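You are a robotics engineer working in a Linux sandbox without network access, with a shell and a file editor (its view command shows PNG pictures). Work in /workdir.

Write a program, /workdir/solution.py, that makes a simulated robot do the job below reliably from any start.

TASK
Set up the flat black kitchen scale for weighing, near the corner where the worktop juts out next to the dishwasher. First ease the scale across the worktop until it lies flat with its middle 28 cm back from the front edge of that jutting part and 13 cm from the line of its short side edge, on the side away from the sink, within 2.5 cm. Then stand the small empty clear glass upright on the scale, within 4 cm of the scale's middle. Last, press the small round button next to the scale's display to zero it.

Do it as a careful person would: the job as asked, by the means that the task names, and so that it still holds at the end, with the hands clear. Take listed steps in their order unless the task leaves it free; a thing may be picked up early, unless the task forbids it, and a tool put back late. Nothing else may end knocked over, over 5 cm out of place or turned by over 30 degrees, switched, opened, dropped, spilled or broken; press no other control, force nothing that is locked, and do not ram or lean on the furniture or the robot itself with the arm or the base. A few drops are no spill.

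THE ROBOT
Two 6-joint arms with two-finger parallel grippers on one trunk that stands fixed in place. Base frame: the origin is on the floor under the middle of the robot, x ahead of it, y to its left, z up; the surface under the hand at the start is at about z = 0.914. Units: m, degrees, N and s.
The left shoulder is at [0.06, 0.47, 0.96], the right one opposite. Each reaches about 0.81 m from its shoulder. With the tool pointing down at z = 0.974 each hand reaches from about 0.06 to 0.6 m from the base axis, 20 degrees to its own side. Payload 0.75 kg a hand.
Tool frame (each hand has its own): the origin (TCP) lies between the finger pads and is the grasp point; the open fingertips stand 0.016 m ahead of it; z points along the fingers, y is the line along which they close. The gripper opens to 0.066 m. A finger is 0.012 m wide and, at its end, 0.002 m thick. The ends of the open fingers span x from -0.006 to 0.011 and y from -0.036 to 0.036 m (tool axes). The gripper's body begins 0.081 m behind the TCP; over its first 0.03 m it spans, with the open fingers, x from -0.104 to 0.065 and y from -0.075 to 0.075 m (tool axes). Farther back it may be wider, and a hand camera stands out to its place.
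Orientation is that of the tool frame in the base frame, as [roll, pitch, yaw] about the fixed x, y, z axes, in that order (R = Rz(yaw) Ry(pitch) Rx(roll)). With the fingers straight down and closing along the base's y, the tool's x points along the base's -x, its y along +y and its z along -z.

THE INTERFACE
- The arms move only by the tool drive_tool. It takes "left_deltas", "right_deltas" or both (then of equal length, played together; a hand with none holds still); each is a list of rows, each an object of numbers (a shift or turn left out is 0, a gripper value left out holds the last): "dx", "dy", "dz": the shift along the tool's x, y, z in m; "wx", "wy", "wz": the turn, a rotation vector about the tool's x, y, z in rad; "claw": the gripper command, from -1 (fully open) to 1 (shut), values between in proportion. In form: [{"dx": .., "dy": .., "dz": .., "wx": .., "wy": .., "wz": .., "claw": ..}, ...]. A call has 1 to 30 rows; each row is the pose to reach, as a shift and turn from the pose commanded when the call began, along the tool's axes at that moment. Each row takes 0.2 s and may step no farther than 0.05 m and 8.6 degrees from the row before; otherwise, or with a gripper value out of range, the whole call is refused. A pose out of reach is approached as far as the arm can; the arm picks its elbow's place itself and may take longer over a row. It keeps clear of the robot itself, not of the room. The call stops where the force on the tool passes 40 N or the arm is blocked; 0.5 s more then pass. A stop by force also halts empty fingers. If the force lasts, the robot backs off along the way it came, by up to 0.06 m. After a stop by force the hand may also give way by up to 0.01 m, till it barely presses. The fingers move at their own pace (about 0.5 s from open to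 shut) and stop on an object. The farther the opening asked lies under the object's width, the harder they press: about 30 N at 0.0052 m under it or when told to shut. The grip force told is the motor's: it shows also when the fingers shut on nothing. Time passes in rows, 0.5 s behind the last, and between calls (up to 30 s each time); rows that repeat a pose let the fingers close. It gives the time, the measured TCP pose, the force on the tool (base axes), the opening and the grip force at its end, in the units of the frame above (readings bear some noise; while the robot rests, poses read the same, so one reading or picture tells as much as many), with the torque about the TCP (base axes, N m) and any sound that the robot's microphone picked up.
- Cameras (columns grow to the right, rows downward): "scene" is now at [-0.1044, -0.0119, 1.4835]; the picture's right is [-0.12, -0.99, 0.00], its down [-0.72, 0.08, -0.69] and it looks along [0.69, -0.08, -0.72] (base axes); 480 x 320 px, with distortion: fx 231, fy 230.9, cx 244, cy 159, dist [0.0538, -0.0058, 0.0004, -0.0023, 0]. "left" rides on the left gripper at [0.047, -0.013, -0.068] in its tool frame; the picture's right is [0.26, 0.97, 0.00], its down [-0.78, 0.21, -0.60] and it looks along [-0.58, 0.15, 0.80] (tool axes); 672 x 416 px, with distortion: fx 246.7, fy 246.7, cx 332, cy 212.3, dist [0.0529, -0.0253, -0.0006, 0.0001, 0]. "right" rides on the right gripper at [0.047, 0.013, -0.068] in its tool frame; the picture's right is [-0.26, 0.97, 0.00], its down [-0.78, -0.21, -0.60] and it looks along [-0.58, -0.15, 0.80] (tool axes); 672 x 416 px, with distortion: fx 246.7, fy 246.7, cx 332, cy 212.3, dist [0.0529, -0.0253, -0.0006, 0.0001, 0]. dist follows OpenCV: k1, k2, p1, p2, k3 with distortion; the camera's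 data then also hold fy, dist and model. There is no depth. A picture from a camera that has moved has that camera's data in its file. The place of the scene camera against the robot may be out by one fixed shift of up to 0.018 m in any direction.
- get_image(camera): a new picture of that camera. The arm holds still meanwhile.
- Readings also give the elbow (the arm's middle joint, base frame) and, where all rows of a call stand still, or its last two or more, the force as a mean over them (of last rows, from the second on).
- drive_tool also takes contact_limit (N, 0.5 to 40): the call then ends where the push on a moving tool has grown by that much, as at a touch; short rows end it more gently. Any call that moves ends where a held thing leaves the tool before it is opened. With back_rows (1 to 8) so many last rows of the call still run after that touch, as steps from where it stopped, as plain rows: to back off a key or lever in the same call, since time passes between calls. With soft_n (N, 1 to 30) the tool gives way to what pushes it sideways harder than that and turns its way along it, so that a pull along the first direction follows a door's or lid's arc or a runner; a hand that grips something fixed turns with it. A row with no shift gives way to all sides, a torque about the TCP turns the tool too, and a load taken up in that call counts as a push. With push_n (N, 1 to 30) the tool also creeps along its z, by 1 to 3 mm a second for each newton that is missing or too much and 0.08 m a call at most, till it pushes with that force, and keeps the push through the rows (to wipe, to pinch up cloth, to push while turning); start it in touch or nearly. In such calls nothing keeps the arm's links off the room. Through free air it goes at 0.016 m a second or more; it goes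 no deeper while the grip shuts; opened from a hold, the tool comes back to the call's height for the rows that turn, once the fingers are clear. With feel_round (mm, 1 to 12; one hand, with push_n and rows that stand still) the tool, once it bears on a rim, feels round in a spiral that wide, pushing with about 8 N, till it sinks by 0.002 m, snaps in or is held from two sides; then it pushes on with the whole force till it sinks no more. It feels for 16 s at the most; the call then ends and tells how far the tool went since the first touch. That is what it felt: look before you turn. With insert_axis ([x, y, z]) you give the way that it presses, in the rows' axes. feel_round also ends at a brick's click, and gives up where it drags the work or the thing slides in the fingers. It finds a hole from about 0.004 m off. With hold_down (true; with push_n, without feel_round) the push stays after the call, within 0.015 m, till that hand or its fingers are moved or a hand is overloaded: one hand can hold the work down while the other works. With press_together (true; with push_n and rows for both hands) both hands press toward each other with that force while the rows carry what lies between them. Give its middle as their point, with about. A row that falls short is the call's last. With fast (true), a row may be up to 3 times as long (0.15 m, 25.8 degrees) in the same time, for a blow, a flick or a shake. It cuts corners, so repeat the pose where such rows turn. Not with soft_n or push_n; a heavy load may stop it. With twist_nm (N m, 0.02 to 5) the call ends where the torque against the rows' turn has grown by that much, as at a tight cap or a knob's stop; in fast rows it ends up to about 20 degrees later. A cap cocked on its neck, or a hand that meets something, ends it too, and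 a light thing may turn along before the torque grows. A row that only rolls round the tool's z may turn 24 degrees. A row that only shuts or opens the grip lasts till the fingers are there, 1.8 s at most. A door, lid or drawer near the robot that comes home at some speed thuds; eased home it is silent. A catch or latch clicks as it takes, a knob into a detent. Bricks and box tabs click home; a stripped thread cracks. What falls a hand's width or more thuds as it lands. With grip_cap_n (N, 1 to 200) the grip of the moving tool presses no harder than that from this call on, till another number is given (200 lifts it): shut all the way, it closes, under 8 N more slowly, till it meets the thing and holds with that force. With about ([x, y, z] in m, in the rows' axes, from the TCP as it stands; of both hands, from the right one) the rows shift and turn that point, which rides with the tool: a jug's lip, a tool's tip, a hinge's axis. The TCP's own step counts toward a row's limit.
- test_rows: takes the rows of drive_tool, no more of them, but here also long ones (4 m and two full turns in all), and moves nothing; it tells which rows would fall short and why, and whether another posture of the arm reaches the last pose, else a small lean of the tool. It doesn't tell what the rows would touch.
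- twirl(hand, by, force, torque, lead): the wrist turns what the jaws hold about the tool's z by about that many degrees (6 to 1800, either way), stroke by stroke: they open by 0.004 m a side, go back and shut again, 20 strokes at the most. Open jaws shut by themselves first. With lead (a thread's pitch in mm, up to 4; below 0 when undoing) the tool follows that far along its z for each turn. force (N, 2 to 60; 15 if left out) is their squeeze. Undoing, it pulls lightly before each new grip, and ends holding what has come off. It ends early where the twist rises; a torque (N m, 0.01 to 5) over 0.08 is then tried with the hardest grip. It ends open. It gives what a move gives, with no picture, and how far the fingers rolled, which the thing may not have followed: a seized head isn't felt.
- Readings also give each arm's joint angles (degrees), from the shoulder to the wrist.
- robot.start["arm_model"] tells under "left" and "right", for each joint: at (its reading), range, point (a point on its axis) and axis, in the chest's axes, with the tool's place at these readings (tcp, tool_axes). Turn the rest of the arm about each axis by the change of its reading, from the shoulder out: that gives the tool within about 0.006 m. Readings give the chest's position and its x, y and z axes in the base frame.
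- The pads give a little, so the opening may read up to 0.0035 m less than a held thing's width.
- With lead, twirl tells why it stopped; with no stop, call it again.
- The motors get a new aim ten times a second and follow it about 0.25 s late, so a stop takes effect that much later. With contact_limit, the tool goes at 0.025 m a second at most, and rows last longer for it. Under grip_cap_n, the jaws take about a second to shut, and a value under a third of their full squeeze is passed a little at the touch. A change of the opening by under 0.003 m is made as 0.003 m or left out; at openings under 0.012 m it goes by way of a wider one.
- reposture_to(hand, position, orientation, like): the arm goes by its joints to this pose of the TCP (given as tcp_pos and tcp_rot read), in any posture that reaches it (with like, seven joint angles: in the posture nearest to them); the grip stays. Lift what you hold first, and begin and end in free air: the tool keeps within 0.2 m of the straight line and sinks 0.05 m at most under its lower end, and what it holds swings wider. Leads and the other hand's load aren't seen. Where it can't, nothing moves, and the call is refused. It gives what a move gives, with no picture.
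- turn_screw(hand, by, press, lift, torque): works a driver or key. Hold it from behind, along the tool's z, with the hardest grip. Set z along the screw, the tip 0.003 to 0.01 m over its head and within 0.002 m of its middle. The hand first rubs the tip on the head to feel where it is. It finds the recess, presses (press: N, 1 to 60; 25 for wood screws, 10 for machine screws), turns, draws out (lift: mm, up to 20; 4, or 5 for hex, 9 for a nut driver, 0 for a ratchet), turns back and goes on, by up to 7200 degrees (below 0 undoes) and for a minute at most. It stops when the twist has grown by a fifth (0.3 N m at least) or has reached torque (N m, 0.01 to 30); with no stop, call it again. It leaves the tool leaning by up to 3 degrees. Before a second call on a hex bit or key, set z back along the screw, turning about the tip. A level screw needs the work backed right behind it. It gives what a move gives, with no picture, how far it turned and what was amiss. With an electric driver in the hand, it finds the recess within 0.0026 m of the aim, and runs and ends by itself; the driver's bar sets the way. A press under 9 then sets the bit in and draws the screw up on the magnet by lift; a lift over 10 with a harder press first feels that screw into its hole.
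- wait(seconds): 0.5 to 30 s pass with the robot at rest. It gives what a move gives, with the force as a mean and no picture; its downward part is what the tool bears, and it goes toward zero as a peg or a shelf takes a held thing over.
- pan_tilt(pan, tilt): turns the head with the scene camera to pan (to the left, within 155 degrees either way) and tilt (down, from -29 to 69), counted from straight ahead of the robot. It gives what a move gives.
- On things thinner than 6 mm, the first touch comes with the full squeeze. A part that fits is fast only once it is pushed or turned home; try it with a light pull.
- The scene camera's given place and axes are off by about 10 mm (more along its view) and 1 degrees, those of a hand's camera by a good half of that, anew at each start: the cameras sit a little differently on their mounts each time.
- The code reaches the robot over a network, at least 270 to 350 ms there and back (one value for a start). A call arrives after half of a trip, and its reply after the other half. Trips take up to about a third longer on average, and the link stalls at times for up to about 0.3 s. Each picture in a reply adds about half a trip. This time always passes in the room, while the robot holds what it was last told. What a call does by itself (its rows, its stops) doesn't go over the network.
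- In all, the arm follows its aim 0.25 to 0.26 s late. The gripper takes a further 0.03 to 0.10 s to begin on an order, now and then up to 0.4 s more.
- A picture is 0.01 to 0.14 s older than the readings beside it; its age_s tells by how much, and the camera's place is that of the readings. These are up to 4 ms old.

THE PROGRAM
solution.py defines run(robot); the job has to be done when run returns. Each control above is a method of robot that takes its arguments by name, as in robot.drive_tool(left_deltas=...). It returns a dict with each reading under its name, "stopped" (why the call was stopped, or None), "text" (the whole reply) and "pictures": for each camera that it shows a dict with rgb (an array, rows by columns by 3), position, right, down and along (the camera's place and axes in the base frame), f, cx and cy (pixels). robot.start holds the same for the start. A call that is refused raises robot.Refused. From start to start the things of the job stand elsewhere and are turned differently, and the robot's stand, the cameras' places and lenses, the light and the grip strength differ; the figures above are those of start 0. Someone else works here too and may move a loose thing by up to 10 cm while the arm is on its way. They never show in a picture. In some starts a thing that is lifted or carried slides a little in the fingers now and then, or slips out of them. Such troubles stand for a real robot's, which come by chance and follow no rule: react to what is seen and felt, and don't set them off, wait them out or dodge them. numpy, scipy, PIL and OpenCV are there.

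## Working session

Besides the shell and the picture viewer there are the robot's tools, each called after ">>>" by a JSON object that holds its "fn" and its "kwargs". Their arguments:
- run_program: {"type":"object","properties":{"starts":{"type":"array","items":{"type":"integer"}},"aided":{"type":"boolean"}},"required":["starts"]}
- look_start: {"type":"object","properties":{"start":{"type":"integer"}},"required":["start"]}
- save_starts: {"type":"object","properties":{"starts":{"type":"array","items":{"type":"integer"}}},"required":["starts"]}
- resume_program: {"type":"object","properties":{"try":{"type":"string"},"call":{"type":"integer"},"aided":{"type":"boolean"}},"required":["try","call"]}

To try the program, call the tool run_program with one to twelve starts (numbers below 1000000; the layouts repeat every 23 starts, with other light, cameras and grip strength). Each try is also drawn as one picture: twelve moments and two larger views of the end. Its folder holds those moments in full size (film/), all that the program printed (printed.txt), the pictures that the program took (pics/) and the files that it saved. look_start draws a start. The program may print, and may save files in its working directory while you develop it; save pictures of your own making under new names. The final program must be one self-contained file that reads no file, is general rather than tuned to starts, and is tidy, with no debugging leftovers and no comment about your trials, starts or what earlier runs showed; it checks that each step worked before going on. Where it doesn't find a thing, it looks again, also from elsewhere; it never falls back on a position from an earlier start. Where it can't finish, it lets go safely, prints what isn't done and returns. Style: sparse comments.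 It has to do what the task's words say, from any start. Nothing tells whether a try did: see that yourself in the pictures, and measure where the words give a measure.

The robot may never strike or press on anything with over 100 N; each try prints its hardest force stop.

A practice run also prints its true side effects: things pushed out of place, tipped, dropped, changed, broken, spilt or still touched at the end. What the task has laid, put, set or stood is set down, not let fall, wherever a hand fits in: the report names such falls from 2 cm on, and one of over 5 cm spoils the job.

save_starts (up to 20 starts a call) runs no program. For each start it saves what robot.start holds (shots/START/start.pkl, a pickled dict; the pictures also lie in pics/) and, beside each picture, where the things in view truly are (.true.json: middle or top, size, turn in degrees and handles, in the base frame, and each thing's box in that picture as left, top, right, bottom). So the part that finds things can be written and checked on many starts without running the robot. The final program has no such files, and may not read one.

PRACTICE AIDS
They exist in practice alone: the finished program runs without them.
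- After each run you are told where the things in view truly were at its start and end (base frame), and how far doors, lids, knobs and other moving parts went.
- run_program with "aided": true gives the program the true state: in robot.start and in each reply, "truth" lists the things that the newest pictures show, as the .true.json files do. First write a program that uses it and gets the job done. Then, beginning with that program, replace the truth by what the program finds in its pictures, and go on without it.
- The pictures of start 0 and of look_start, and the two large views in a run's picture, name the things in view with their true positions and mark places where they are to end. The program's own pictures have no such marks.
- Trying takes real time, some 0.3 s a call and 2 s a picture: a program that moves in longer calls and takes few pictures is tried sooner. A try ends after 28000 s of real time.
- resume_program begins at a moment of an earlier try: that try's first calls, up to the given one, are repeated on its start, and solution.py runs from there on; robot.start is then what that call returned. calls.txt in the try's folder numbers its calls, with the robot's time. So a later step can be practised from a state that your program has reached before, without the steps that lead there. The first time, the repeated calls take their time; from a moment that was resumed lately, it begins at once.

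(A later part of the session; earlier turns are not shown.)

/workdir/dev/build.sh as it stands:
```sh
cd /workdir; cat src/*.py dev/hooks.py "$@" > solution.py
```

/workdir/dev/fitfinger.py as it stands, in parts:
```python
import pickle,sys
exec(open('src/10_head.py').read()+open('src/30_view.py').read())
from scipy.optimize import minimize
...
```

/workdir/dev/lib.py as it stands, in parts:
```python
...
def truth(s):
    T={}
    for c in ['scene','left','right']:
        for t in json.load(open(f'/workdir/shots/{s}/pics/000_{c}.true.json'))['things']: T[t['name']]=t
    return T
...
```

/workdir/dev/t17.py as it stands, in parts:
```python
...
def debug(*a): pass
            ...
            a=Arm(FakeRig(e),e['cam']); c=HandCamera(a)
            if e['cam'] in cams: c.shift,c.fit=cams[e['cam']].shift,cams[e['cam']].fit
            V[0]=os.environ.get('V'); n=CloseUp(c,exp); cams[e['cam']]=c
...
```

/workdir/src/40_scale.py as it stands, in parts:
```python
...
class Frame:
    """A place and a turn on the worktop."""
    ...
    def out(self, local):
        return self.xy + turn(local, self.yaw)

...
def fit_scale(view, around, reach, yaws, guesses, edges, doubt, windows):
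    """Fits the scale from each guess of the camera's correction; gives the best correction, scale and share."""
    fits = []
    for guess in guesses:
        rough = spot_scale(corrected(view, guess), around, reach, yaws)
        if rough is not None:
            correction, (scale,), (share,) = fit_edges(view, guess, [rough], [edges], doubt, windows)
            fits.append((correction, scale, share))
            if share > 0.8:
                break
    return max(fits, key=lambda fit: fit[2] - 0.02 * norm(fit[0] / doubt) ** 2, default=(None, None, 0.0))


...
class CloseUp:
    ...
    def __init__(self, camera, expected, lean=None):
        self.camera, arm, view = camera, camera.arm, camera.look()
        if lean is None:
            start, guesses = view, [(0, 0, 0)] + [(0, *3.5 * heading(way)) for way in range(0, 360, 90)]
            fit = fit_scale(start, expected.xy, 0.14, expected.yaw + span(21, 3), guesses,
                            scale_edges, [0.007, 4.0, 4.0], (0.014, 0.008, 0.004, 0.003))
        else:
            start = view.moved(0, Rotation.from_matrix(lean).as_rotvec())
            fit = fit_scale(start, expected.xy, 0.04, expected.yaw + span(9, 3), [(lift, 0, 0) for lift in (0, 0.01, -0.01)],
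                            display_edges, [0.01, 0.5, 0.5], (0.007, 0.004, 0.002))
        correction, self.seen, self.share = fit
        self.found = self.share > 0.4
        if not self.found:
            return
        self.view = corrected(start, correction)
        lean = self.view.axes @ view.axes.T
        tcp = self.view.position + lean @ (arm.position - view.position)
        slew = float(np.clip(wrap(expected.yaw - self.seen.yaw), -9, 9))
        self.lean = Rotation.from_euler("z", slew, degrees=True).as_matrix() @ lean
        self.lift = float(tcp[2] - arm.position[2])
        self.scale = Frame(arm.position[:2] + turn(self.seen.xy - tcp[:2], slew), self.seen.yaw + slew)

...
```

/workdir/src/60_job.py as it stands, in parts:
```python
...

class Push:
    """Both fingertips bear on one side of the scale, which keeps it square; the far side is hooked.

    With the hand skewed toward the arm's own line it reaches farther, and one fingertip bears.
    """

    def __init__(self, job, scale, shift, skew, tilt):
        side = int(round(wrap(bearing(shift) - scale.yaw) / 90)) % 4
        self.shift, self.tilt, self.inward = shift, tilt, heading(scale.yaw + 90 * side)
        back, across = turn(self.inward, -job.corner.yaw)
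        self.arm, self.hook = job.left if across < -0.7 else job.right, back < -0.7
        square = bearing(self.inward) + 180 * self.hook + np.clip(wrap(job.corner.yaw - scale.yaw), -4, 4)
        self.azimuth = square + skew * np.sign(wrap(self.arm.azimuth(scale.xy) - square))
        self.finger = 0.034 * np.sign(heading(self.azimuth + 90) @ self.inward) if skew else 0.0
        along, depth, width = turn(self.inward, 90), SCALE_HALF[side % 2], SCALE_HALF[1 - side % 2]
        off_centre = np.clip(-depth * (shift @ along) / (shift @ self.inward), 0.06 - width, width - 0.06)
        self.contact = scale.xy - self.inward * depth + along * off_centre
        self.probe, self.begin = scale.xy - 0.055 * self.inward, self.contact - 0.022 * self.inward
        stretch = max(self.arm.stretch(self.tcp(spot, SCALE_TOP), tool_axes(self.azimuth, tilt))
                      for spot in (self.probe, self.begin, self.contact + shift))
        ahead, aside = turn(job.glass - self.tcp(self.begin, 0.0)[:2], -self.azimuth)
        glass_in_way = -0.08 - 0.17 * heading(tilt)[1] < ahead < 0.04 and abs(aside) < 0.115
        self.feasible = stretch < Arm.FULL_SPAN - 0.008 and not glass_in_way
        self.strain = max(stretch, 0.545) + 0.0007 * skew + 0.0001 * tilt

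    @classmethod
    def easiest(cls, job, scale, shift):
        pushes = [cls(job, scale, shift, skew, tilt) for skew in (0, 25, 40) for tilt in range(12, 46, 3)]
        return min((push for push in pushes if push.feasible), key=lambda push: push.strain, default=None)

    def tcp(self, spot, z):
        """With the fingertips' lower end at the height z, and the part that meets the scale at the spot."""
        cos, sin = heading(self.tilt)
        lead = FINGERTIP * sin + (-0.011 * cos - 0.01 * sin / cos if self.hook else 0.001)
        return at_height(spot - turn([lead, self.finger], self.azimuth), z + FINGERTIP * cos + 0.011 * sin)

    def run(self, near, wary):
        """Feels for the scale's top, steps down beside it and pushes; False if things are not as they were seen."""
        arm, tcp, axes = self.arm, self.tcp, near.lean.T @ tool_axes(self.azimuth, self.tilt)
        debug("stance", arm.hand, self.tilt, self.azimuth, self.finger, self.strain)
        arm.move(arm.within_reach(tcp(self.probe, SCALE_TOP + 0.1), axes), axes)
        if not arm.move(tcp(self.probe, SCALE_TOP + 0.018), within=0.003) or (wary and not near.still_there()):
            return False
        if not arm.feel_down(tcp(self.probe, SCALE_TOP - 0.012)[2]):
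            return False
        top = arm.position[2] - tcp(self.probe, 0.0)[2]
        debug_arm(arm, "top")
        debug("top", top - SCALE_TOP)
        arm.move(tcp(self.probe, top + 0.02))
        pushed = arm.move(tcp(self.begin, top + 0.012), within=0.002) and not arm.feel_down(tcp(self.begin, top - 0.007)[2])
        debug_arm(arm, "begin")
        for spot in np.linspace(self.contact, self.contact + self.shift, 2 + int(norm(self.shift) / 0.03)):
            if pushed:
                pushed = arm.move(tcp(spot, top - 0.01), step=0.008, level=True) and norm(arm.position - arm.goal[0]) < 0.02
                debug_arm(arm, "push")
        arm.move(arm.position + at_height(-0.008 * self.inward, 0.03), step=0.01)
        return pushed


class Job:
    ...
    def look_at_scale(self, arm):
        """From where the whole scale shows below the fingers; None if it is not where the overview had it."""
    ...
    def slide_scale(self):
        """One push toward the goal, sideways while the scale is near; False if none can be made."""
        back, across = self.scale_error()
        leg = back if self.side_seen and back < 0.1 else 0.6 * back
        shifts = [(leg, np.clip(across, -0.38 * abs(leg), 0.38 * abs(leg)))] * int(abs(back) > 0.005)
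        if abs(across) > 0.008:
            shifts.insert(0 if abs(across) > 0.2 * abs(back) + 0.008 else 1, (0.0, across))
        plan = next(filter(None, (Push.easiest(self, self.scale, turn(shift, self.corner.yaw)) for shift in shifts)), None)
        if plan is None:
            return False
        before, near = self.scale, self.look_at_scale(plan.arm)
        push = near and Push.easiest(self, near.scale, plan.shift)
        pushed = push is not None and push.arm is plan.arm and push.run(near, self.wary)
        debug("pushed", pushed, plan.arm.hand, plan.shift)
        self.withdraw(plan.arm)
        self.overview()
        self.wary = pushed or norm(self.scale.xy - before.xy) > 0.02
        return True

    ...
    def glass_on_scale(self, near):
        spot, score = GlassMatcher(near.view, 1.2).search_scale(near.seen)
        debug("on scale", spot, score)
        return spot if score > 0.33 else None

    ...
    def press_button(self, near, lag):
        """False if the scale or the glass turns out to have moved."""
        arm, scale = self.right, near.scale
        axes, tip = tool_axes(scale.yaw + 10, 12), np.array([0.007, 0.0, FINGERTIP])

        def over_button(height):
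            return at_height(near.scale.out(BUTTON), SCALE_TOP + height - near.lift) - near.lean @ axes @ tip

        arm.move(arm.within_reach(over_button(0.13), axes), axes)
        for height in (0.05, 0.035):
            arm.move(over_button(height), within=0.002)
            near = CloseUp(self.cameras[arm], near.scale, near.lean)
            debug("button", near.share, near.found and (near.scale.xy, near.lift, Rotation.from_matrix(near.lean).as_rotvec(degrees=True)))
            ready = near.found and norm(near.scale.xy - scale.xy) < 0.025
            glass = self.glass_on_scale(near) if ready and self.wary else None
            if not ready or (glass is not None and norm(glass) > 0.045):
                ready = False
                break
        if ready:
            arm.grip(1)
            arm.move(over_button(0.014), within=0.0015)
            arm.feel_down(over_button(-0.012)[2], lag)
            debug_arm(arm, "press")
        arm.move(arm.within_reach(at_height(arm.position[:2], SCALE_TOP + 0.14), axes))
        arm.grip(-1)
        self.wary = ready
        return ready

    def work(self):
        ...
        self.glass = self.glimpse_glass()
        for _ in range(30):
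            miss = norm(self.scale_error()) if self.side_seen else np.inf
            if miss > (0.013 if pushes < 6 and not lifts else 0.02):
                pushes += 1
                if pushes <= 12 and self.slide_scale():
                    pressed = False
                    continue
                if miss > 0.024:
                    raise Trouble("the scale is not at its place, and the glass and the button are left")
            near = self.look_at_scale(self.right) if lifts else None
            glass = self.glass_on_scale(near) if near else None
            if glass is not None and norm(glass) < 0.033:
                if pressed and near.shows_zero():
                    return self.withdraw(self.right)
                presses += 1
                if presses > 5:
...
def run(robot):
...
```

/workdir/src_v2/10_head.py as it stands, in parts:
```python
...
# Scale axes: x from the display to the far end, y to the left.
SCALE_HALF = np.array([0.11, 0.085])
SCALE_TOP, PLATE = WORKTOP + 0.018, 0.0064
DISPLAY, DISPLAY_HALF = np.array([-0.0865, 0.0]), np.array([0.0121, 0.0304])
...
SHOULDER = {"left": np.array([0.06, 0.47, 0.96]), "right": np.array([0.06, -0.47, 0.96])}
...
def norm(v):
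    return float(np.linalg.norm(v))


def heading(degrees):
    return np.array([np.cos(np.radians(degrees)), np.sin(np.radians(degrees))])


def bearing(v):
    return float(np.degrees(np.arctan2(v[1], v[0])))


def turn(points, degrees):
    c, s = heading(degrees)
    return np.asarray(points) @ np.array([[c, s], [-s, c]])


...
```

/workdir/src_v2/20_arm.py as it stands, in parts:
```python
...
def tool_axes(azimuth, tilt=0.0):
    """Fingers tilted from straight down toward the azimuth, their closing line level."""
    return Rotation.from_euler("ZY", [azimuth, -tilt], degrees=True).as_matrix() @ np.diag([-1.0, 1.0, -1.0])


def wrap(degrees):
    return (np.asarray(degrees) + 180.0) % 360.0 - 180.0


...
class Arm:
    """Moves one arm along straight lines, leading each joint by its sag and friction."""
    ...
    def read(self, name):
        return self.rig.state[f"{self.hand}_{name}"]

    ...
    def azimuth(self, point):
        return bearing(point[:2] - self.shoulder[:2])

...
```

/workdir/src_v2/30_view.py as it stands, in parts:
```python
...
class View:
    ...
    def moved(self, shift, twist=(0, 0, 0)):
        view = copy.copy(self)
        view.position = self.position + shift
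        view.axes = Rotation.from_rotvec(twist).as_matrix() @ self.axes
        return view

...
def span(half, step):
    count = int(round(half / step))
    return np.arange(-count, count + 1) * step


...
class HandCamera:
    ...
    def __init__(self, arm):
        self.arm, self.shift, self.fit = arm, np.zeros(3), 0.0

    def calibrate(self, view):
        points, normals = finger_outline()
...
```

```bash
cd /workdir && python3 - <<'E'
def sub(f,a,b):
    s=open(f).read(); assert s.count(a)==1,(f,a,s.count(a)); open(f,'w').write(s.replace(a,b))
S='src/40_scale.py'
sub('src/30_view.py',"        self.arm, self.shift, self.fit = arm, np.zeros(3), 0.0\n","        self.arm, self.shift, self.fit = arm, np.zeros(3), 0.0\n        self.lean, self.lean_share = np.zeros(3), 0.0\n")
sub(S,'''            start, guesses = view, [(0, 0, 0)] + [(0, *3.5 * heading(way)) for way in range(0, 360, 90)]
            fit = fit_scale(start, expected.xy, 0.14, expected.yaw + span(21, 3), guesses,
                            scale_edges, [0.007, 4.0, 4.0], (0.014, 0.008, 0.004, 0.003))
''','''            start, doubt = view.moved(0, camera.lean), 1.5 if camera.lean_share > 0.66 else 4.0
            guesses = [(0, 0, 0)] + [(0, *3.0 * heading(way)) for way in range(0, 360, 90)]
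            fit = fit_scale(start, expected.xy, 0.14, expected.yaw + span(21, 3), guesses,
                            scale_edges, [0.007, doubt, doubt], (0.014, 0.008, 0.004, 0.003))
            if fit[2] > camera.lean_share:
                camera.lean, camera.lean_share = camera.lean + np.radians([*fit[0][1:], 0.0]), fit[2]
''')
sub(S,'''            if share > 0.8:
                break
''','''            if share > 0.8 and norm(correction / doubt) < 2:
                break
''')
sub('src/60_job.py',"norm(near.scale.xy - scale.xy) < 0.025","norm(near.scale.xy - scale.xy) < 0.03")
sub('dev/t17.py',"c.shift,c.fit=cams[e['cam']].shift,cams[e['cam']].fit","c=cams[e['cam']]; c.arm=a")
E
python3 dev/t17.py runs/016 runs/017 runs/019 | awk '/runs/{printf "\n%s:",$1; next}{printf " |%s", $0}' | sed 's/  */ /g; s/runs\///; s/\] [-0-9]* \[[^]]*\]/]/g' | cut -c1-330
```

```text
016_start5: | 2 right 0.7 [3. 1.] | 4 right 0.66 [2. 3.] | 6 right 0.66 [1. 3.] | 8 right 0.64 [1. 3.] | 10 left 0.68 [ 2. -1.] | 31 right 0.68 [0. 6.] | 36 right 0.7 [-0. 6.]
017_start0: | 2 left 0.84 [ 6. -4.] | 4 right 0.8 [-2. 7.] | 6 left 0.73 [ 5. -5.] | 26 right 0.75 [-2. 9.] | 31 right 0.77 [-4. 13.]
017_start1: | 2 right 0.89 [2. 3.] | 4 right 0.93 [3. 3.] | 6 right 0.75 [2. 3.] | 8 left 0.68 [6. 1.] | 29 right 0.8 [2. 5.] | 34 right 0.86 [2. 4.]
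017_start10: | 2 left 0.86 [ 1. -6.] | 4 right 0.93 [-1. 3.] | 6 right 0.84 [-1. 2.] | 8 left 0.73 [ 0. -3.] | 28 right 0.86 [0. 1.] | 33 right 0.84 [1. 1.]
017_start2: | 2 left 0.77 [-1. -1.] | 4 right 0.91 [2. 1.] | 6 right 0.93 [2. 1.] | 8 left 0.59 [ 3. -2.] | 29 right 0.82 [3. 1.] | 34 right 0.86 [ 3. -0.]
017_start3: | 2 right 0.89 [5. 1.] | 6 right 0.86 [4. 1.] | 8 right 0.8 [4. 2.] | 10 left 0.7 [ 6. -0.] | 30 right 0.75 [4. 1.] | 35 right 0.77 [4. 1.]
017_start9: | 2 right 0.89 [1. 6.] | 4 right 0.89 [1. 5.] | 6 left 0.73 [11. 1.] | 26 right 0.86 [1. 5.] | 31 right 0.86 [1. 5.]
019_start11: | 2 right 0.91 [3. 4.] | 5 left 0.8 [ 1. -3.] | 8 left 0.73 [ 2. -1.] | 10 left 0.82 [ 1. -2.] | 12 right 0.95 [4. 4.] | 15 left 0.7 [ 0. -3.] | 25 right 0.91 [5. 3.] | 29 right 0.84 [5. 3.]
019_start12: | 2 right 0.86 [1. 2.] | 5 left 0.66 [ 1. -4.] | 15 right 0.75 [2. 2.] | 19 right 0.77 [2. 1.]
019_start4: | 2 right 0.86 [2. 6.] | 5 right 0.7 [1. 5.] | 8 left 0.73 [ 2. -7.] | 18 right 0.7 [-0. 12.] | 22 right 0.68 [-0. 9.] | 23 left 0.73 [ 4. -6.] | 32 right 0.68 [-1. 10.]
019_start6: | 2 right 0.89 [6. 2.] | 5 right 0.8 [4. 0.] | 8 left 0.7 [-1. -4.] | 18 right 0.8 [4. 1.] | 22 right 0.8 [4. 2.]
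019_start7: | 2 right 0.68 [ 5. -1.] | 5 right 0.7 [ 5. -1.] | 8 right 0.77 [2. 2.] | 11 left 0.7 [ 2. -7.] | 21 right 0.64 [2. 4.] | 25 right 0.66 [2. 5.]
019_start8: | 2 right 0.82 [1. 3.] | 5 right 0.8 [1. 2.] | 8 right 0.84 [1. 4.] | 11 left 0.73 [4. 3.] | 21 right 0.7 [1. 4.] | 25 right 0.8 [1. 4.]
```

```bash
cd /workdir && sh dev/build.sh && cat > dev/s.py <<'E'
"""one-line summaries: python3 dev/s.py RUNNO"""
import sys,glob,re,numpy as np
for r in sys.argv[1:]:
  for d in sorted(glob.glob(f'/workdir/runs/{int(r):03d}_*'),key=lambda d:int(d.split('start')[-1])):
    t=open(d+'/dbg.txt').read(); out=[]
    for l in t.split('\n'):
        m=re.match(r'\[(\d+)\]\s+(.*)',l)
        if not m: continue
        i,s=m.groups(); n=[float(x) for x in re.findall(r'-?\d+\.?\d*(?:e-?\d+)?',s)]
        if s.startswith('scale error'):
            e=f'E({n[0]*1000:.0f},{n[1]*1000:.0f},{n[4]:.0f}d)'
            if not any(o.startswith('E(') for o in out[-4:]) or abs(n[0]-last[0])+abs(n[1]-last[1])>.004: out.append(e)
            last=n
        elif s.startswith('stance'): out.append(f"{s.split()[1][0].upper()}t{n[0]:.0f}{'s' if n[2] else ''}")
        elif s.startswith('still there'): out.append('st%.0f'%(np.hypot(*n[:2])*1000) if n else 'stNONE')
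        elif s.startswith('pushed'): out.append('ok' if 'True' in s else f'ABORT@{i}')
        elif s.startswith('survey'): out.append(f'SURVEYFAIL@{i}')
        elif s.startswith('close') and n[0]<.6: out.append(f'close{n[0]:.2f}@{i}')
        elif s.startswith('glass'): out.append(f'g{n[-1]:.2f}')
        elif s.startswith('servo') and n[-1]<.38: out.append(f'servo{n[-1]:.2f}@{i}')
        elif s.startswith('shut'): out.append(f'w{n[-1]*1000:.0f}'); w=n[-1]
        elif s.startswith('carry') and abs(n[-1]-w)>.0015: out.append(f'W{n[-1]*1000:.0f}'); w=n[-1]
        elif s.startswith('unmoved'): out.append(f'un{n[0]:.2f}')
        elif s.startswith('on scale'): out.append(f'on({n[0]*1000:.0f},{n[1]*1000:.0f}){n[2]:.2f}')
        elif s.startswith('button') and n[0]<.7: out.append(f'btn{n[0]:.2f}@{i}')
        elif s.startswith('ink'): out.append(f'ink{n[0]*1000:.0f}')
        elif s.startswith('!'): out.append('click' if s.endswith('heard: click') else f'\n   !@{i} '+s[2:150]+'\n  ')
    print(d.split('/')[-1],' '.join(out))
E
python3 dev/s.py 17 | head -3
```

```text
017_start0 E(58,-70,1d) ok E(57,1,2d) ok E(0,-1,2d) g0.54 w55 on(10,8)0.57 click E(0,-2,2d) on(8,6)0.56 ink30
017_start1 E(137,-38,0d) ABORT@2 E(164,2,-3d) ok E(62,3,-0d) ok E(-6,-2,0d) g0.50 w55 on(-1,-2)0.54 click E(-5,-2,0d) on(1,-2)0.54 ink29
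017_start2 E(108,-43,-1d) ok E(117,0,-3d) ok E(46,0,-0d) ok E(-7,-0,-0d) close0.59@8 g0.52 w55 on(-6,-12)0.48 click E(-7,-1,-0d) on(-6,-10)0.48 ink30
```

>>> {"fn": "run_program", "kwargs": {"starts": [11,13,14,15,16,17,18,19], "aided": true}}

```text
start 11: the program ran to its end; ended at 290 s after 171 calls; force stops 0; side effects: none; picture: runs/020_start11/film.png
truly, at the start (base frame, m): kitchen scale middle [0.44, -0.034, 0.923], turned -90.0 degrees; near end of the bench top [0.705, 0.005, 0.914], turned -90.0 degrees; juice glass middle [0.583, 0.236, 0.952], turned -68.0 degrees; kitchen scale tare button middle [0.354, -0.089, 0.933], slid to -0.0 (shut 0.0, open 0.002); dishwasher start button middle [0.427, 0.232, 0.808], slid to -0.0 (shut 0.0, open 0.003); dishwasher quick button middle [0.427, 0.29, 0.808], slid to -0.0 (shut 0.0, open 0.003); used dinner plate middle [0.665, -0.31, 0.926], turned -90.0 degrees; cutlery drawer middle [0.576, -0.239, 0.751], slid to 0.0 (shut 0.0, open 0.59)
truly, at the end (base frame, m): kitchen scale middle [0.551, -0.079, 0.923], turned -94.0 degrees; near end of the bench top [0.705, 0.005, 0.914], turned -90.0 degrees; juice glass middle [0.559, -0.076, 0.97], turned -107.0 degrees; kitchen scale tare button middle [0.461, -0.128, 0.933], slid to -0.0 (shut 0.0, open 0.002); salad spinner bowl middle [0.638, 0.492, 0.984], turned -90.0 degrees; salad spinner basket middle [0.638, 0.492, 0.977], turned -90.0 degrees; used cereal bowl middle [0.61, -0.55, 0.948], turned -90.0 degrees; used coffee mug middle [0.59, -0.71, 0.961], turned -130.0 degrees; striped tea towel middle [0.528, 0.748, 0.929], its own corners [[0.557, 0.855, 0.843], [0.364, 0.716, 0.861], [0.561, 0.65, 0.921],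 [0.426, 0.761, 0.941]], 25% lying open
truly, parts that move: kitchen scale tare button slides from 0 (shut) to 2 (open) mm: -0 at the start, -0 to 2 on the way, -0 at the end; dishwasher start button slides from 0 (shut) to 3 (open) mm: -0 at the start, -0 to -0 on the way, -0 at the end; dishwasher quick button slides from 0 (shut) to 3 (open) mm: -0 at the start, -0 to -0 on the way, -0 at the end; cutlery drawer slides from 0 (shut) to 590 (open) mm: 0 at the start, 0 to 0 on the way, 0 at the end; spray trigger turns from 0 (shut) to 22 (open) degrees: -0 at the start, -0 to -0 on the way, -0 at the end; utensil drawer slides from 0 (shut) to 590 (open) mm: 0 at the start, 0 to 0 on the way, 0 at the end
Done: the scale lies at its place, the glass stands on it and the display reads zero.

start 13: the program ran to its end; ended at 34 s after 17 calls; force stops 0; side effects: none; picture: runs/020_start13/film.png
truly, at the start (base frame, m): kitchen scale middle [0.476, -0.092, 0.923], turned -90.0 degrees; near end of the bench top [0.705, -0.045, 0.914], turned -90.0 degrees; juice glass middle [0.564, 0.167, 0.952], turned 27.0 degrees; kitchen scale tare button middle [0.39, -0.147, 0.933], slid to -0.0 (shut 0.0, open 0.002); used coffee mug middle [0.59, -0.76, 0.961], turned -130.0 degrees; dishwasher start button middle [0.427, 0.182, 0.808], slid to -0.0 (shut 0.0, open 0.003); dishwasher quick button middle [0.427, 0.24, 0.808], slid to -0.0 (shut 0.0, open 0.003); teaspoon middle [0.56, -0.92, 0.921], turned -82.0 degrees; used cereal bowl middle [0.61, -0.6, 0.948], turned -90.0 degrees; dishwasher power button middle [0.427, 0.298, 0.808], slid to -0.0 (shut 0.0, open 0.003)
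truly, at the end (base frame, m): kitchen scale middle [0.57, -0.093, 0.923], turned -90.0 degrees; near end of the bench top [0.705, -0.045, 0.914], turned -90.0 degrees; juice glass middle [0.564, 0.167, 0.952], turned 27.0 degrees; salad spinner bowl middle [0.638, 0.442, 0.984], turned -90.0 degrees; salad spinner basket middle [0.638, 0.442, 0.977], turned -90.0 degrees; used cereal bowl middle [0.61, -0.6, 0.948], turned -90.0 degrees; striped tea towel middle [0.528, 0.698, 0.929], its own corners [[0.557, 0.805, 0.843], [0.364, 0.666, 0.861], [0.561, 0.6, 0.921], [0.426, 0.711, 0.941]], 25% lying open; dishwasher quick button middle [0.427, 0.24, 0.808], slid to -0.0 (shut 0.0, open 0.003); used dinner plate middle [0.665, -0.36, 0.926], turned -90.0 degrees
truly, parts that move: kitchen scale tare button slides from 0 (shut) to 2 (open) mm: -0 at the start, -0 to -0 on the way, -0 at the end; dishwasher start button slides from 0 (shut) to 3 (open) mm: -0 at the start, -0 to -0 on the way, -0 at the end; dishwasher quick button slides from 0 (shut) to 3 (open) mm: -0 at the start, -0 to -0 on the way, -0 at the end; dishwasher power button slides from 0 (shut) to 3 (open) mm: -0 at the start, -0 to -0 on the way, -0 at the end; spray trigger turns from 0 (shut) to 22 (open) degrees: -0 at the start, -0 to -0 on the way, -0 at the end; cutlery drawer slides from 0 (shut) to 590 (open) mm: 0 at the start, 0 to 0 on the way, 0 at the end
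Not done: the scale is not at its place, and the glass and the button are left

start 14: the program ran to its end; ended at 328 s after 189 calls; force stops 0; side effects: none; picture: runs/020_start14/film.png
truly, at the start (base frame, m): kitchen scale middle [0.375, -0.144, 0.923], turned -90.0 degrees; near end of the bench top [0.705, 0.005, 0.914], turned -90.0 degrees; juice glass middle [0.675, 0.259, 0.952], turned -98.0 degrees; kitchen scale tare button middle [0.289, -0.199, 0.933], slid to -0.0 (shut 0.0, open 0.002); dishwasher start button middle [0.427, 0.232, 0.808], slid to -0.0 (shut 0.0, open 0.003); dishwasher quick button middle [0.427, 0.29, 0.808], slid to -0.0 (shut 0.0, open 0.003); dishwasher power button middle [0.427, 0.348, 0.808], slid to -0.0 (shut 0.0, open 0.003); used dinner plate middle [0.665, -0.31, 0.926], turned -90.0 degrees
truly, at the end (base frame, m): kitchen scale middle [0.556, -0.071, 0.923], turned -92.0 degrees; near end of the bench top [0.705, 0.005, 0.914], turned -90.0 degrees; juice glass middle [0.554, -0.076, 0.97], turned -143.0 degrees; salad spinner bowl middle [0.638, 0.492, 0.984], turned -90.0 degrees; salad spinner basket middle [0.638, 0.492, 0.977], turned -90.0 degrees; dishwasher power button middle [0.427, 0.348, 0.808], slid to -0.0 (shut 0.0, open 0.003); used cereal bowl middle [0.61, -0.55, 0.948], turned -90.0 degrees; dishwasher quick button middle [0.427, 0.29, 0.808], slid to -0.0 (shut 0.0, open 0.003); dishwasher start button middle [0.427, 0.232, 0.808], slid to -0.0 (shut 0.0, open 0.003); used coffee mug middle [0.59, -0.71, 0.961], turned -130.0 degrees
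truly, parts that move: kitchen scale tare button slides from 0 (shut) to 2 (open) mm: -0 at the start, -0 to 2 on the way, -0 at the end; dishwasher start button slides from 0 (shut) to 3 (open) mm: -0 at the start, -0 to -0 on the way, -0 at the end; dishwasher quick button slides from 0 (shut) to 3 (open) mm: -0 at the start, -0 to -0 on the way, -0 at the end; dishwasher power button slides from 0 (shut) to 3 (open) mm: -0 at the start, -0 to -0 on the way, -0 at the end; cutlery drawer slides from 0 (shut) to 590 (open) mm: 0 at the start, 0 to 0 on the way, 0 at the end; utensil drawer slides from 0 (shut) to 590 (open) mm: 0 at the start, 0 to 0 on the way, 0 at the end; spray trigger turns from 0 (shut) to 22 (open) degrees: -0 at the start, -0 to -0 on the way, -0 at the end
Done: the scale lies at its place, the glass stands on it and the display reads zero.

start 15: the program ran to its end; ended at 407 s after 206 calls; force stops 0; side effects: none; picture: runs/020_start15/film.png
truly, at the start (base frame, m): kitchen scale middle [0.32, -0.115, 0.923], turned -90.0 degrees; near end of the bench top [0.655, 0.005, 0.914], turned -90.0 degrees; juice glass middle [0.568, 0.184, 0.952], turned -100.0 degrees; kitchen scale tare button middle [0.234, -0.17, 0.933], slid to -0.0 (shut 0.0, open 0.002); dishwasher start button middle [0.377, 0.232, 0.808], slid to -0.0 (shut 0.0, open 0.003); dishwasher quick button middle [0.377, 0.29, 0.808], slid to -0.0 (shut 0.0, open 0.003); used dinner plate middle [0.615, -0.31, 0.926], turned -90.0 degrees; dishwasher power button middle [0.377, 0.348, 0.808], slid to -0.0 (shut 0.0, open 0.003); cutlery drawer middle [0.526, -0.24, 0.751], slid to 0.0 (shut 0.0, open 0.59)
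truly, at the end (base frame, m): kitchen scale middle [0.505, -0.073, 0.923], turned -90.0 degrees; near end of the bench top [0.655, 0.005, 0.914], turned -90.0 degrees; juice glass middle [0.506, -0.071, 0.97], turned -119.0 degrees; salad spinner bowl middle [0.588, 0.492, 0.984], turned -90.0 degrees; salad spinner basket middle [0.588, 0.492, 0.977], turned -90.0 degrees; used cereal bowl middle [0.56, -0.55, 0.948], turned -90.0 degrees; dishwasher power button middle [0.377, 0.348, 0.808], slid to -0.0 (shut 0.0, open 0.003); dishwasher quick button middle [0.377, 0.29, 0.808], slid to -0.0 (shut 0.0, open 0.003); used dinner plate middle [0.615, -0.31, 0.926], turned -90.0 degrees; used coffee mug middle [0.54, -0.71, 0.961], turned -130.0 degrees; dishwasher start button middle [0.377, 0.232, 0.808], slid to -0.0 (shut 0.0, open 0.003); striped tea towel middle [0.478, 0.748, 0.929], its own corners [[0.507, 0.855, 0.843], [0.314, 0.715, 0.861], [0.511, 0.65, 0.921], [0.376, 0.761, 0.941]], 25% lying open; frying pan middle [0.699, 0.57, 0.986], turned 77.0 degrees
truly, parts that move: kitchen scale tare button slides from 0 (shut) to 2 (open) mm: -0 at the start, -0 to 2 on the way, -0 at the end; dishwasher start button slides from 0 (shut) to 3 (open) mm: -0 at the start, -0 to -0 on the way, -0 at the end; dishwasher quick button slides from 0 (shut) to 3 (open) mm: -0 at the start, -0 to -0 on the way, -0 at the end; dishwasher power button slides from 0 (shut) to 3 (open) mm: -0 at the start, -0 to -0 on the way, -0 at the end; cutlery drawer slides from 0 (shut) to 590 (open) mm: 0 at the start, 0 to 0 on the way, 0 at the end; utensil drawer slides from 0 (shut) to 590 (open) mm: 0 at the start, 0 to 0 on the way, 0 at the end; spray trigger turns from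 0 (shut) to 22 (open) degrees: -0 at the start, -0 to -0 on the way, -0 at the end
Done: the scale lies at its place, the glass stands on it and the display reads zero.

start 16: the program ran to its end; ended at 290 s after 151 calls; force stops 0; side effects: none; picture: runs/020_start16/film.png
truly, at the start (base frame, m): kitchen scale middle [0.38, -0.073, 0.923], turned -90.0 degrees; near end of the bench top [0.705, -0.045, 0.914], turned -90.0 degrees; juice glass middle [0.626, 0.155, 0.952], turned -81.0 degrees; kitchen scale tare button middle [0.294, -0.128, 0.933], slid to -0.0 (shut 0.0, open 0.002); dishwasher start button middle [0.427, 0.182, 0.808], slid to -0.0 (shut 0.0, open 0.003); dishwasher quick button middle [0.427, 0.24, 0.808], slid to -0.0 (shut 0.0, open 0.003); dishwasher power button middle [0.427, 0.298, 0.808], slid to -0.0 (shut 0.0, open 0.003)
truly, at the end (base frame, m): kitchen scale middle [0.553, -0.115, 0.923], turned -89.0 degrees; near end of the bench top [0.705, -0.045, 0.914], turned -90.0 degrees; juice glass middle [0.567, -0.117, 0.97], turned -120.0 degrees; salad spinner bowl middle [0.638, 0.442, 0.984], turned -90.0 degrees; salad spinner basket middle [0.638, 0.442, 0.977], turned -90.0 degrees; dishwasher power button middle [0.427, 0.298, 0.808], slid to -0.0 (shut 0.0, open 0.003); used cereal bowl middle [0.61, -0.6, 0.948], turned -90.0 degrees; striped tea towel middle [0.528, 0.698, 0.929], its own corners [[0.557, 0.805, 0.843], [0.364, 0.665, 0.861], [0.561, 0.6, 0.921], [0.426, 0.711, 0.941]], 25% lying open; dishwasher quick button middle [0.427, 0.24, 0.808], slid to -0.0 (shut 0.0, open 0.003); used dinner plate middle [0.665, -0.36, 0.926], turned -90.0 degrees
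truly, parts that move: kitchen scale tare button slides from 0 (shut) to 2 (open) mm: -0 at the start, -0 to 2 on the way, -0 at the end; dishwasher start button slides from 0 (shut) to 3 (open) mm: -0 at the start, -0 to -0 on the way, -0 at the end; dishwasher quick button slides from 0 (shut) to 3 (open) mm: -0 at the start, -0 to -0 on the way, -0 at the end; dishwasher power button slides from 0 (shut) to 3 (open) mm: -0 at the start, -0 to -0 on the way, -0 at the end; cutlery drawer slides from 0 (shut) to 590 (open) mm: 0 at the start, 0 to 0 on the way, 0 at the end; utensil drawer slides from 0 (shut) to 590 (open) mm: 0 at the start, 0 to 0 on the way, 0 at the end; spray trigger turns from 0 (shut) to 22 (open) degrees: -0 at the start, -0 to -0 on the way, -0 at the end
Done: the scale lies at its place, the glass stands on it and the display reads zero.

start 17: the program ran to its end; ended at 279 s after 140 calls; force stops 0; side effects: none; picture: runs/020_start17/film.png
truly, at the start (base frame, m): kitchen scale middle [0.321, -0.122, 0.923], turned -90.0 degrees; near end of the bench top [0.655, -0.095, 0.914], turned -90.0 degrees; juice glass middle [0.563, 0.086, 0.952], turned 68.0 degrees; kitchen scale tare button middle [0.235, -0.177, 0.933], slid to -0.0 (shut 0.0, open 0.002); dishwasher start button middle [0.377, 0.132, 0.808], slid to -0.0 (shut 0.0, open 0.003); dishwasher quick button middle [0.377, 0.19, 0.808], slid to -0.0 (shut 0.0, open 0.003); dishwasher power button middle [0.377, 0.248, 0.808], slid to -0.0 (shut 0.0, open 0.003); used dinner plate middle [0.615, -0.41, 0.926], turned -90.0 degrees; cutlery drawer middle [0.526, -0.339, 0.751], slid to 0.0 (shut 0.0, open 0.59); spray trigger middle [0.715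, 0.115, 1.144], turned to -0.0 degrees (shut 0.0, open 22.0)
truly, at the end (base frame, m): kitchen scale middle [0.503, -0.17, 0.923], turned -92.0 degrees; near end of the bench top [0.655, -0.095, 0.914], turned -90.0 degrees; juice glass middle [0.512, -0.161, 0.97], turned 20.0 degrees; salad spinner bowl middle [0.588, 0.392, 0.984], turned -90.0 degrees; salad spinner basket middle [0.588, 0.392, 0.977], turned -90.0 degrees; striped tea towel middle [0.478, 0.648, 0.929], its own corners [[0.507, 0.755, 0.843], [0.314, 0.616, 0.861], [0.511, 0.55, 0.921], [0.376, 0.661, 0.941]], 25% lying open; used dinner plate middle [0.615, -0.41, 0.926], turned -90.0 degrees; used cereal bowl middle [0.56, -0.65, 0.948], turned -90.0 degrees; dishwasher power button middle [0.377, 0.248, 0.808], slid to -0.0 (shut 0.0, open 0.003); frying pan middle [0.699, 0.47, 0.986], turned 77.0 degrees; dishwasher quick button middle [0.377, 0.19, 0.808], slid to -0.0 (shut 0.0, open 0.003); printed drying mat middle [0.666, 0.453, 0.917], turned -90.0 degrees
truly, parts that move: kitchen scale tare button slides from 0 (shut) to 2 (open) mm: -0 at the start, -0 to 2 on the way, -0 at the end; dishwasher start button slides from 0 (shut) to 3 (open) mm: -0 at the start, -0 to -0 on the way, -0 at the end; dishwasher quick button slides from 0 (shut) to 3 (open) mm: -0 at the start, -0 to -0 on the way, -0 at the end; dishwasher power button slides from 0 (shut) to 3 (open) mm: -0 at the start, -0 to -0 on the way, -0 at the end; cutlery drawer slides from 0 (shut) to 590 (open) mm: 0 at the start, 0 to 0 on the way, 0 at the end; spray trigger turns from 0 (shut) to 22 (open) degrees: -0 at the start, -0 to -0 on the way, -0 at the end; utensil drawer slides from 0 (shut) to 590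 (open) mm: 0 at the start, 0 to 0 on the way, 0 at the end
Done: the scale lies at its place, the glass stands on it and the display reads zero.

start 18: the program ran to its end; ended at 394 s after 237 calls; force stops 0; side effects: none; picture: runs/020_start18/film.png
truly, at the start (base frame, m): kitchen scale middle [0.325, -0.061, 0.923], turned -90.0 degrees; near end of the bench top [0.655, -0.045, 0.914], turned -90.0 degrees; juice glass middle [0.504, 0.153, 0.952], turned -134.0 degrees; kitchen scale tare button middle [0.239, -0.116, 0.933], slid to -0.0 (shut 0.0, open 0.002); dishwasher start button middle [0.377, 0.182, 0.808], slid to -0.0 (shut 0.0, open 0.003); dishwasher quick button middle [0.377, 0.24, 0.808], slid to -0.0 (shut 0.0, open 0.003); dishwasher power button middle [0.377, 0.298, 0.808], slid to -0.0 (shut 0.0, open 0.003); used dinner plate middle [0.615, -0.36, 0.926], turned -90.0 degrees; cutlery drawer middle [0.526, -0.289, 0.751], slid to 0.0 (shut 0.0, open 0.59)
truly, at the end (base frame, m): kitchen scale middle [0.5, -0.116, 0.923], turned -91.0 degrees; near end of the bench top [0.655, -0.045, 0.914], turned -90.0 degrees; juice glass middle [0.507, -0.117, 0.97], turned -179.0 degrees; kitchen scale tare button middle [0.413, -0.168, 0.933], slid to -0.0 (shut 0.0, open 0.002); salad spinner bowl middle [0.588, 0.442, 0.984], turned -90.0 degrees; salad spinner basket middle [0.588, 0.442, 0.977], turned -90.0 degrees; used cereal bowl middle [0.56, -0.6, 0.948], turned -90.0 degrees; striped tea towel middle [0.478, 0.698, 0.929], its own corners [[0.507, 0.805, 0.843], [0.314, 0.666, 0.861], [0.511, 0.6, 0.921], [0.376, 0.711, 0.941]], 25% lying open; used dinner plate middle [0.615, -0.36, 0.926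], turned -90.0 degrees; frying pan middle [0.699, 0.52, 0.986], turned 77.0 degrees; used coffee mug middle [0.54, -0.76, 0.961], turned -130.0 degrees; printed drying mat middle [0.666, 0.503, 0.917], turned -90.0 degrees
truly, parts that move: kitchen scale tare button slides from 0 (shut) to 2 (open) mm: -0 at the start, -0 to 2 on the way, -0 at the end; dishwasher start button slides from 0 (shut) to 3 (open) mm: -0 at the start, -0 to -0 on the way, -0 at the end; dishwasher quick button slides from 0 (shut) to 3 (open) mm: -0 at the start, -0 to -0 on the way, -0 at the end; dishwasher power button slides from 0 (shut) to 3 (open) mm: -0 at the start, -0 to -0 on the way, -0 at the end; cutlery drawer slides from 0 (shut) to 590 (open) mm: 0 at the start, 0 to 0 on the way, 0 at the end; spray trigger turns from 0 (shut) to 22 (open) degrees: -0 at the start, -0 to -0 on the way, -0 at the end; utensil drawer slides from 0 (shut) to 590 (open) mm: 0 at the start, 0 to 0 on the way, 0 at the end
Done: the scale lies at its place, the glass stands on it and the display reads zero.

start 19: the program ran to its end; ended at 270 s after 142 calls; force stops 0; side effects: none; picture: runs/020_start19/film.png
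truly, at the start (base frame, m): kitchen scale middle [0.397, -0.117, 0.923], turned -90.0 degrees; near end of the bench top [0.655, -0.045, 0.914], turned -90.0 degrees; juice glass middle [0.524, 0.133, 0.952], turned -44.0 degrees; kitchen scale tare button middle [0.311, -0.172, 0.933], slid to -0.0 (shut 0.0, open 0.002); dishwasher start button middle [0.377, 0.182, 0.808], slid to -0.0 (shut 0.0, open 0.003); dishwasher quick button middle [0.377, 0.24, 0.808], slid to -0.0 (shut 0.0, open 0.003); dishwasher power button middle [0.377, 0.298, 0.808], slid to -0.0 (shut 0.0, open 0.003); used dinner plate middle [0.615, -0.36, 0.926], turned -90.0 degrees; cutlery drawer middle [0.526, -0.289, 0.751], slid to 0.0 (shut 0.0, open 0.59)
truly, at the end (base frame, m): kitchen scale middle [0.505, -0.123, 0.923], turned -91.0 degrees; near end of the bench top [0.655, -0.045, 0.914], turned -90.0 degrees; juice glass middle [0.516, -0.118, 0.97], turned -86.0 degrees; salad spinner bowl middle [0.588, 0.442, 0.984], turned -90.0 degrees; salad spinner basket middle [0.588, 0.442, 0.977], turned -90.0 degrees; used cereal bowl middle [0.56, -0.6, 0.948], turned -90.0 degrees; striped tea towel middle [0.478, 0.698, 0.929], its own corners [[0.507, 0.805, 0.843], [0.314, 0.666, 0.861], [0.511, 0.6, 0.921], [0.376, 0.711, 0.941]], 25% lying open; used dinner plate middle [0.615, -0.36, 0.926], turned -90.0 degrees; frying pan middle [0.699, 0.52, 0.986], turned 77.0 degrees; printed drying mat middle [0.666, 0.503, 0.917], turned -90.0 degrees; used coffee mug middle [0.54, -0.76, 0.961], turned -130.0 degrees
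truly, parts that move: kitchen scale tare button slides from 0 (shut) to 2 (open) mm: -0 at the start, -0 to 2 on the way, -0 at the end; dishwasher start button slides from 0 (shut) to 3 (open) mm: -0 at the start, -0 to -0 on the way, -0 at the end; dishwasher quick button slides from 0 (shut) to 3 (open) mm: -0 at the start, -0 to -0 on the way, -0 at the end; dishwasher power button slides from 0 (shut) to 3 (open) mm: -0 at the start, -0 to -0 on the way, -0 at the end; cutlery drawer slides from 0 (shut) to 590 (open) mm: 0 at the start, 0 to 0 on the way, 0 at the end; utensil drawer slides from 0 (shut) to 590 (open) mm: 0 at the start, 0 to 0 on the way, 0 at the end; spray trigger turns from 0 (shut) to 22 (open) degrees: -0 at the start, -0 to -0 on the way, -0 at the end
Done: the scale lies at its place, the glass stands on it and the display reads zero.
```

```bash
cd /workdir; python3 dev/s.py 20
```

```text
020_start11 E(114,-37,-0d) Lt30 st8 ok E(117,2,-1d) Rt12 st6 ok E(40,6,-2d) Rt21 st8 ok E(4,8,-4d) g0.57 w56 un0.99 on(6,2)0.55 on(12,4)0.35 on(8,4)0.34 click E(4,8,-4d) on(6,2)0.55 ink30
020_start13 E(76,-29,-0d) Lt39s st91 ABORT@3 E(-18,-28,-0d)
020_start14 E(178,73,-1d) Rt12 st18 ok E(180,14,-3d) Rt12 st8 ok E(65,7,-3d) Rt15 st4 ok E(-4,1,-2d) g0.53 w55 un0.99 on(-4,-6)0.51 btn0.67@22 on(4,-4)0.40 btn0.67@23 on(4,-4)0.39 click E(-4,2,-2d) on(-2,-4)0.50 ink29
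020_start15 E(182,44,1d) Rt12 st9 ok E(70,8,1d) Rt12 st9 ok E(2,2,1d) g0.55 servo0.38@11 servo0.35@12 servo0.38@13 w55 un0.99 E(2,2,1d) on(-12,-6)0.49 on(59,-22)0.43 on(60,-22)0.42 w55 un0.97 E(2,2,1d) on(-2,-2)0.48 click on(0,0)0.48 ink29
020_start16 E(172,-38,2d) Rt12 st9 ok E(67,-21,3d) Rt12 st11 ok E(-2,-5,3d) g0.55 w54 un0.98 on(12,-4)0.45 on(18,-2)0.41 btn0.58@20 on(18,0)0.39 click E(-0,-5,3d) on(12,-4)0.45 ink30
020_start17 E(179,-38,0d) close0.55@2 Rt12 st4 ok E(68,-19,-1d) Rt12 st4 ok E(-4,-2,-2d) g0.48 servo0.36@10 servo0.35@11 servo0.37@12 servo0.38@13 w54 un0.98 E(-3,-2,-1d) on(10,8)0.48 on(11,10)0.34 on(6,8)0.33 click E(-3,-3,-1d) on(10,8)0.48 ink29
020_start18 E(177,-38,1d) close0.57@2 Rt12 st4 ok E(68,-21,-0d) Rt12 st6 ok E(3,-4,-1d) g0.56 w54 un0.99 on(0,2)0.55 on(-82,-7)0.33 on(-82,-7)0.29 click E(3,-4,-1d) on(-62,22)0.45 close0.57@23 w56 un0.94 E(2,-5,-1d) on(6,-2)0.52 on(12,0)0.37 btn0.67@34 on(-80,-12)0.34 E(3,-4,-1d) on(6,-2)0.53 click on(6,-2)0.53 ink29
020_start19 E(104,-4,-0d) Rt12 st17 ok E(37,4,-3d) Rt12 st20 ok E(-3,2,-1d) g0.56 w55 un0.98 on(6,2)0.53 on(14,6)0.35 on(14,4)0.34 click E(-4,1,-1d) on(10,2)0.52 ink30
```

```bash
cd /workdir
python3 - <<'E'
def sub(f,a,b):
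    s=open(f).read(); assert s.count(a)==1,(f,a,s.count(a)); open(f,'w').write(s.replace(a,b))
J='src/60_job.py'
s=open(J).read()
a=s.index('class Push:'); b=s.index('    def tcp(self, spot, z):')
s=s[:a]+'''class Push:
    """Both fingertips bear on one side of the scale, which keeps it square; a side facing away is hooked.

    For more reach the hand is skewed toward the arm's own line, and one fingertip bears, off the middle if need be.
    """

    def __init__(self, scale, shift, glass, arm, tilt, skew, offset):
        side = int(round(wrap(bearing(shift) - scale.yaw) / 90)) % 4
        self.arm, self.tilt, self.inward = arm, tilt, heading(scale.yaw + 90 * side)
        self.hook = self.inward @ (scale.xy - arm.shoulder[:2]) < 0
        square = bearing(self.inward) + 180 * self.hook - np.clip(scale.yaw, -4, 4)
        self.azimuth = square + skew * np.sign(wrap(arm.azimuth(scale.xy) - square))
        self.finger = 0.034 * np.sign(heading(self.azimuth + 90) @ self.inward) if skew else 0.0
        along, depth, width = turn(self.inward, 90), SCALE_HALF[side % 2], SCALE_HALF[1 - side % 2]
        through_middle = np.clip(-depth * (shift @ along) / (shift @ self.inward), 0.06 - width, width - 0.06)
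        place = np.clip(through_middle + offset, 0.025 - width, width - 0.025)
        self.contact = scale.xy - self.inward * depth + along * place
        self.stroke = shift * (1 + ((place - through_middle) / SCALE_FEET) ** 2)
        self.probe = scale.xy - 0.055 * self.inward + along * np.clip(offset, -0.035, 0.035)
        self.begin = self.contact - 0.022 * self.inward
        stretch = max(arm.stretch(self.tcp(spot, SCALE_TOP), tool_axes(self.azimuth, tilt))
                      for spot in (self.probe, self.begin, self.contact + self.stroke))
        ahead, aside = turn(glass - self.tcp(np.linspace(self.begin, self.contact + self.stroke, 4), 0.0)[:, :2], -self.azimuth).T
        glass_in_way = ((ahead > -0.08 - 0.17 * heading(tilt)[1]) & (ahead < 0.04) & (np.abs(aside) < 0.115)).any()
        self.feasible = stretch < Arm.FULL_SPAN - 0.006 and not glass_in_way
        self.strain = (max(stretch, 0.545) + 0.0007 * skew + 0.0001 * tilt + 0.4 * abs(offset)
                       + self.hook * 0.0015 * tilt + 0.03 * (arm.hand == "left"))

    @classmethod
    def easiest(cls, scale, shift, glass, arms):
        stances = [(0, 0.0)] + [(skew, offset) for skew in (25, 40) for offset in (0.0, -0.035, 0.035, -0.06, 0.06)]
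        pushes = [cls(scale, shift, glass, arm, tilt, *stance) for arm in arms for tilt in range(12, 46, 3) for stance in stances]
        return min((push for push in pushes if push.feasible), key=lambda push: push.strain, default=None)

'''+s[b:]
open(J,'w').write(s)
sub('src/10_head.py',"SCALE_HALF = np.array([0.11, 0.085])\n","SCALE_HALF, SCALE_FEET = np.array([0.11, 0.085]), 0.1\n")
sub(J,"np.linspace(self.contact, self.contact + self.shift, 2 + int(norm(self.shift) / 0.03))","np.linspace(self.contact, self.contact + self.stroke, 2 + int(norm(self.stroke) / 0.03))")
sub(J,'''            shifts.insert(0 if abs(across) > 0.2 * abs(back) + 0.008 else 1, (0.0, across))
        plan = next(filter(None, (Push.easiest(self, self.scale, turn(shift, self.corner.yaw)) for shift in shifts)), None)
        if plan is None:
            return False
        before, near = self.scale, self.look_at_scale(plan.arm)
        push = near and Push.easiest(self, near.scale, plan.shift)
        pushed = push is not None and push.arm is plan.arm and push.run(near, self.wary)
        debug("pushed", pushed, plan.arm.hand, plan.shift)
''','''            shifts.insert(0 if abs(across) > 0.2 * abs(back) + 0.008 else 1, (np.clip(back, -0.38 * abs(across), 0.0), across))
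        for shift in shifts:
            shift = turn(shift, self.corner.yaw)
            plan = Push.easiest(self.scale, shift, self.glass, (self.left, self.right))
            if plan:
                break
        else:
            return False
        before, near = self.scale, self.look_at_scale(plan.arm)
        push = near and Push.easiest(near.scale, shift, self.glass, [plan.arm])
        pushed = push is not None and push.run(near, self.wary)
        debug("pushed", pushed, plan.arm.hand, shift)
''')
sub(J,'debug("stance", arm.hand, self.tilt, self.azimuth, self.finger, self.strain)','debug("stance", arm.hand, self.tilt, self.azimuth, self.finger, self.strain, self.hook, self.contact - near.scale.xy)')
sub(J,"score > 0.33 else","score > 0.37 else")
sub(J,"if miss > 0.024:","if miss > 0.025:")
E
cat > dev/t18.py <<'E'
exec(open('/workdir/dev/lib.py').read())
np.set_printoptions(precision=3)
class A(Arm):
    def __init__(s,h): s.hand,s.shoulder=h,SHOULDER[h]
arms=[A('left'),A('right')]
def plan(xy,goal,glass):
    back,across=goal-xy; leg=back if back<.1 else .6*back
    shifts=[(leg,np.clip(across,-.38*abs(leg),.38*abs(leg)))]*int(abs(back)>.005)
    if abs(across)>.008: shifts.insert(0 if abs(across)>.2*abs(back)+.008 else 1,(np.clip(back,-.38*abs(across),0),across))
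    for sh in shifts:
        p=Push.easiest(Frame(xy,0),np.array(sh),glass,arms)
        if p: return p,np.array(sh)
    return None,None
rng=np.random.default_rng(0); tot=bad=0; kinds={}
for s in range(23):
    T=truth(s); goal=np.array(T['near end of the bench']['top'][:2])+[-.155,-.075]; glass=np.array(T['juice glass']['centre'][:2]); x0=np.array(T['kitchen scale']['centre'][:2])
    for a in [None]+list(range(0,360,45)):
        xy=x0+(0 if a is None else .095*heading(a)); seq=[]
        for k in range(6):
            if norm(goal-xy)<.013: break
            p,sh=plan(xy,goal,glass)
            if p is None: break
            seq.append(f"{p.arm.hand[0]}{'H' if p.hook else ''}{p.tilt}{'s' if p.finger else ''}{'o' if norm(p.stroke)>1.01*norm(sh) else ''}"); xy=xy+sh
        tot+=1
        if norm(goal-xy)>.013 or any('H' in q or 'o' in q for q in seq): print(s,a,*seq,'left',goal-xy if norm(goal-xy)>.013 else '')
        elif a is None: kinds[s]=' '.join(seq)
print(kinds)
E
time python3 dev/t18.py
```

```text
0 0 l45so left 
0 45 l42so left 
2 0 l45so left 
2 45 l45so r12 left 
3 45 rH36 r12 left 
3 135 rH12 r12 r12 left 
4 45 l33so r12 left 
5 0 l45so r18 left 
8 45 l36so r12 left 
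11 0 l39so r27 left 
11 45 l36so r21 left 
12 0 l45so left 
12 45 l45so r12 left 
13 0 rH45so left 
13 45 rH45so left 
13 90 l36so r12 left 
17 None rH12 r12 r12 left 
17 135 rH15 r12 r12 left 
18 0 l27so r12 left 
18 45 l24so r12 r12 left 
19 45 rH45s r12 left 
21 135 rH12 r12 r12 left 
22 0 rH30 r12 left 
22 45 l42so r12 left 
22 135 rH15 r12 r12 left 
{0: 'l42 r12', 1: 'l24 r12 r12', 2: 'l42 r12 r12', 3: 'r12 r12', 4: 'r12 r12', 5: 'l45 r12 r15', 6: 'r12 r12', 7: 'r12 r12', 8: 'l30 r12 r12', 9: 'r12 r12 r12', 10: 'l24 r12 r18', 11: 'l30 r12 r18', 12: 'r12', 13: 'l39s r12', 14: 'r12 r12 r18', 15: 'r12 r12 r12', 16: 'l27 r12 r12', 18: 'l18 r12 r12', 19: 'r12 r12', 20: 'r12 r12 r12', 21: 'r12 r12', 22: 'r12 r12'}
real	0m42.987s
user	0m42.901s
sys	0m0.112s
```

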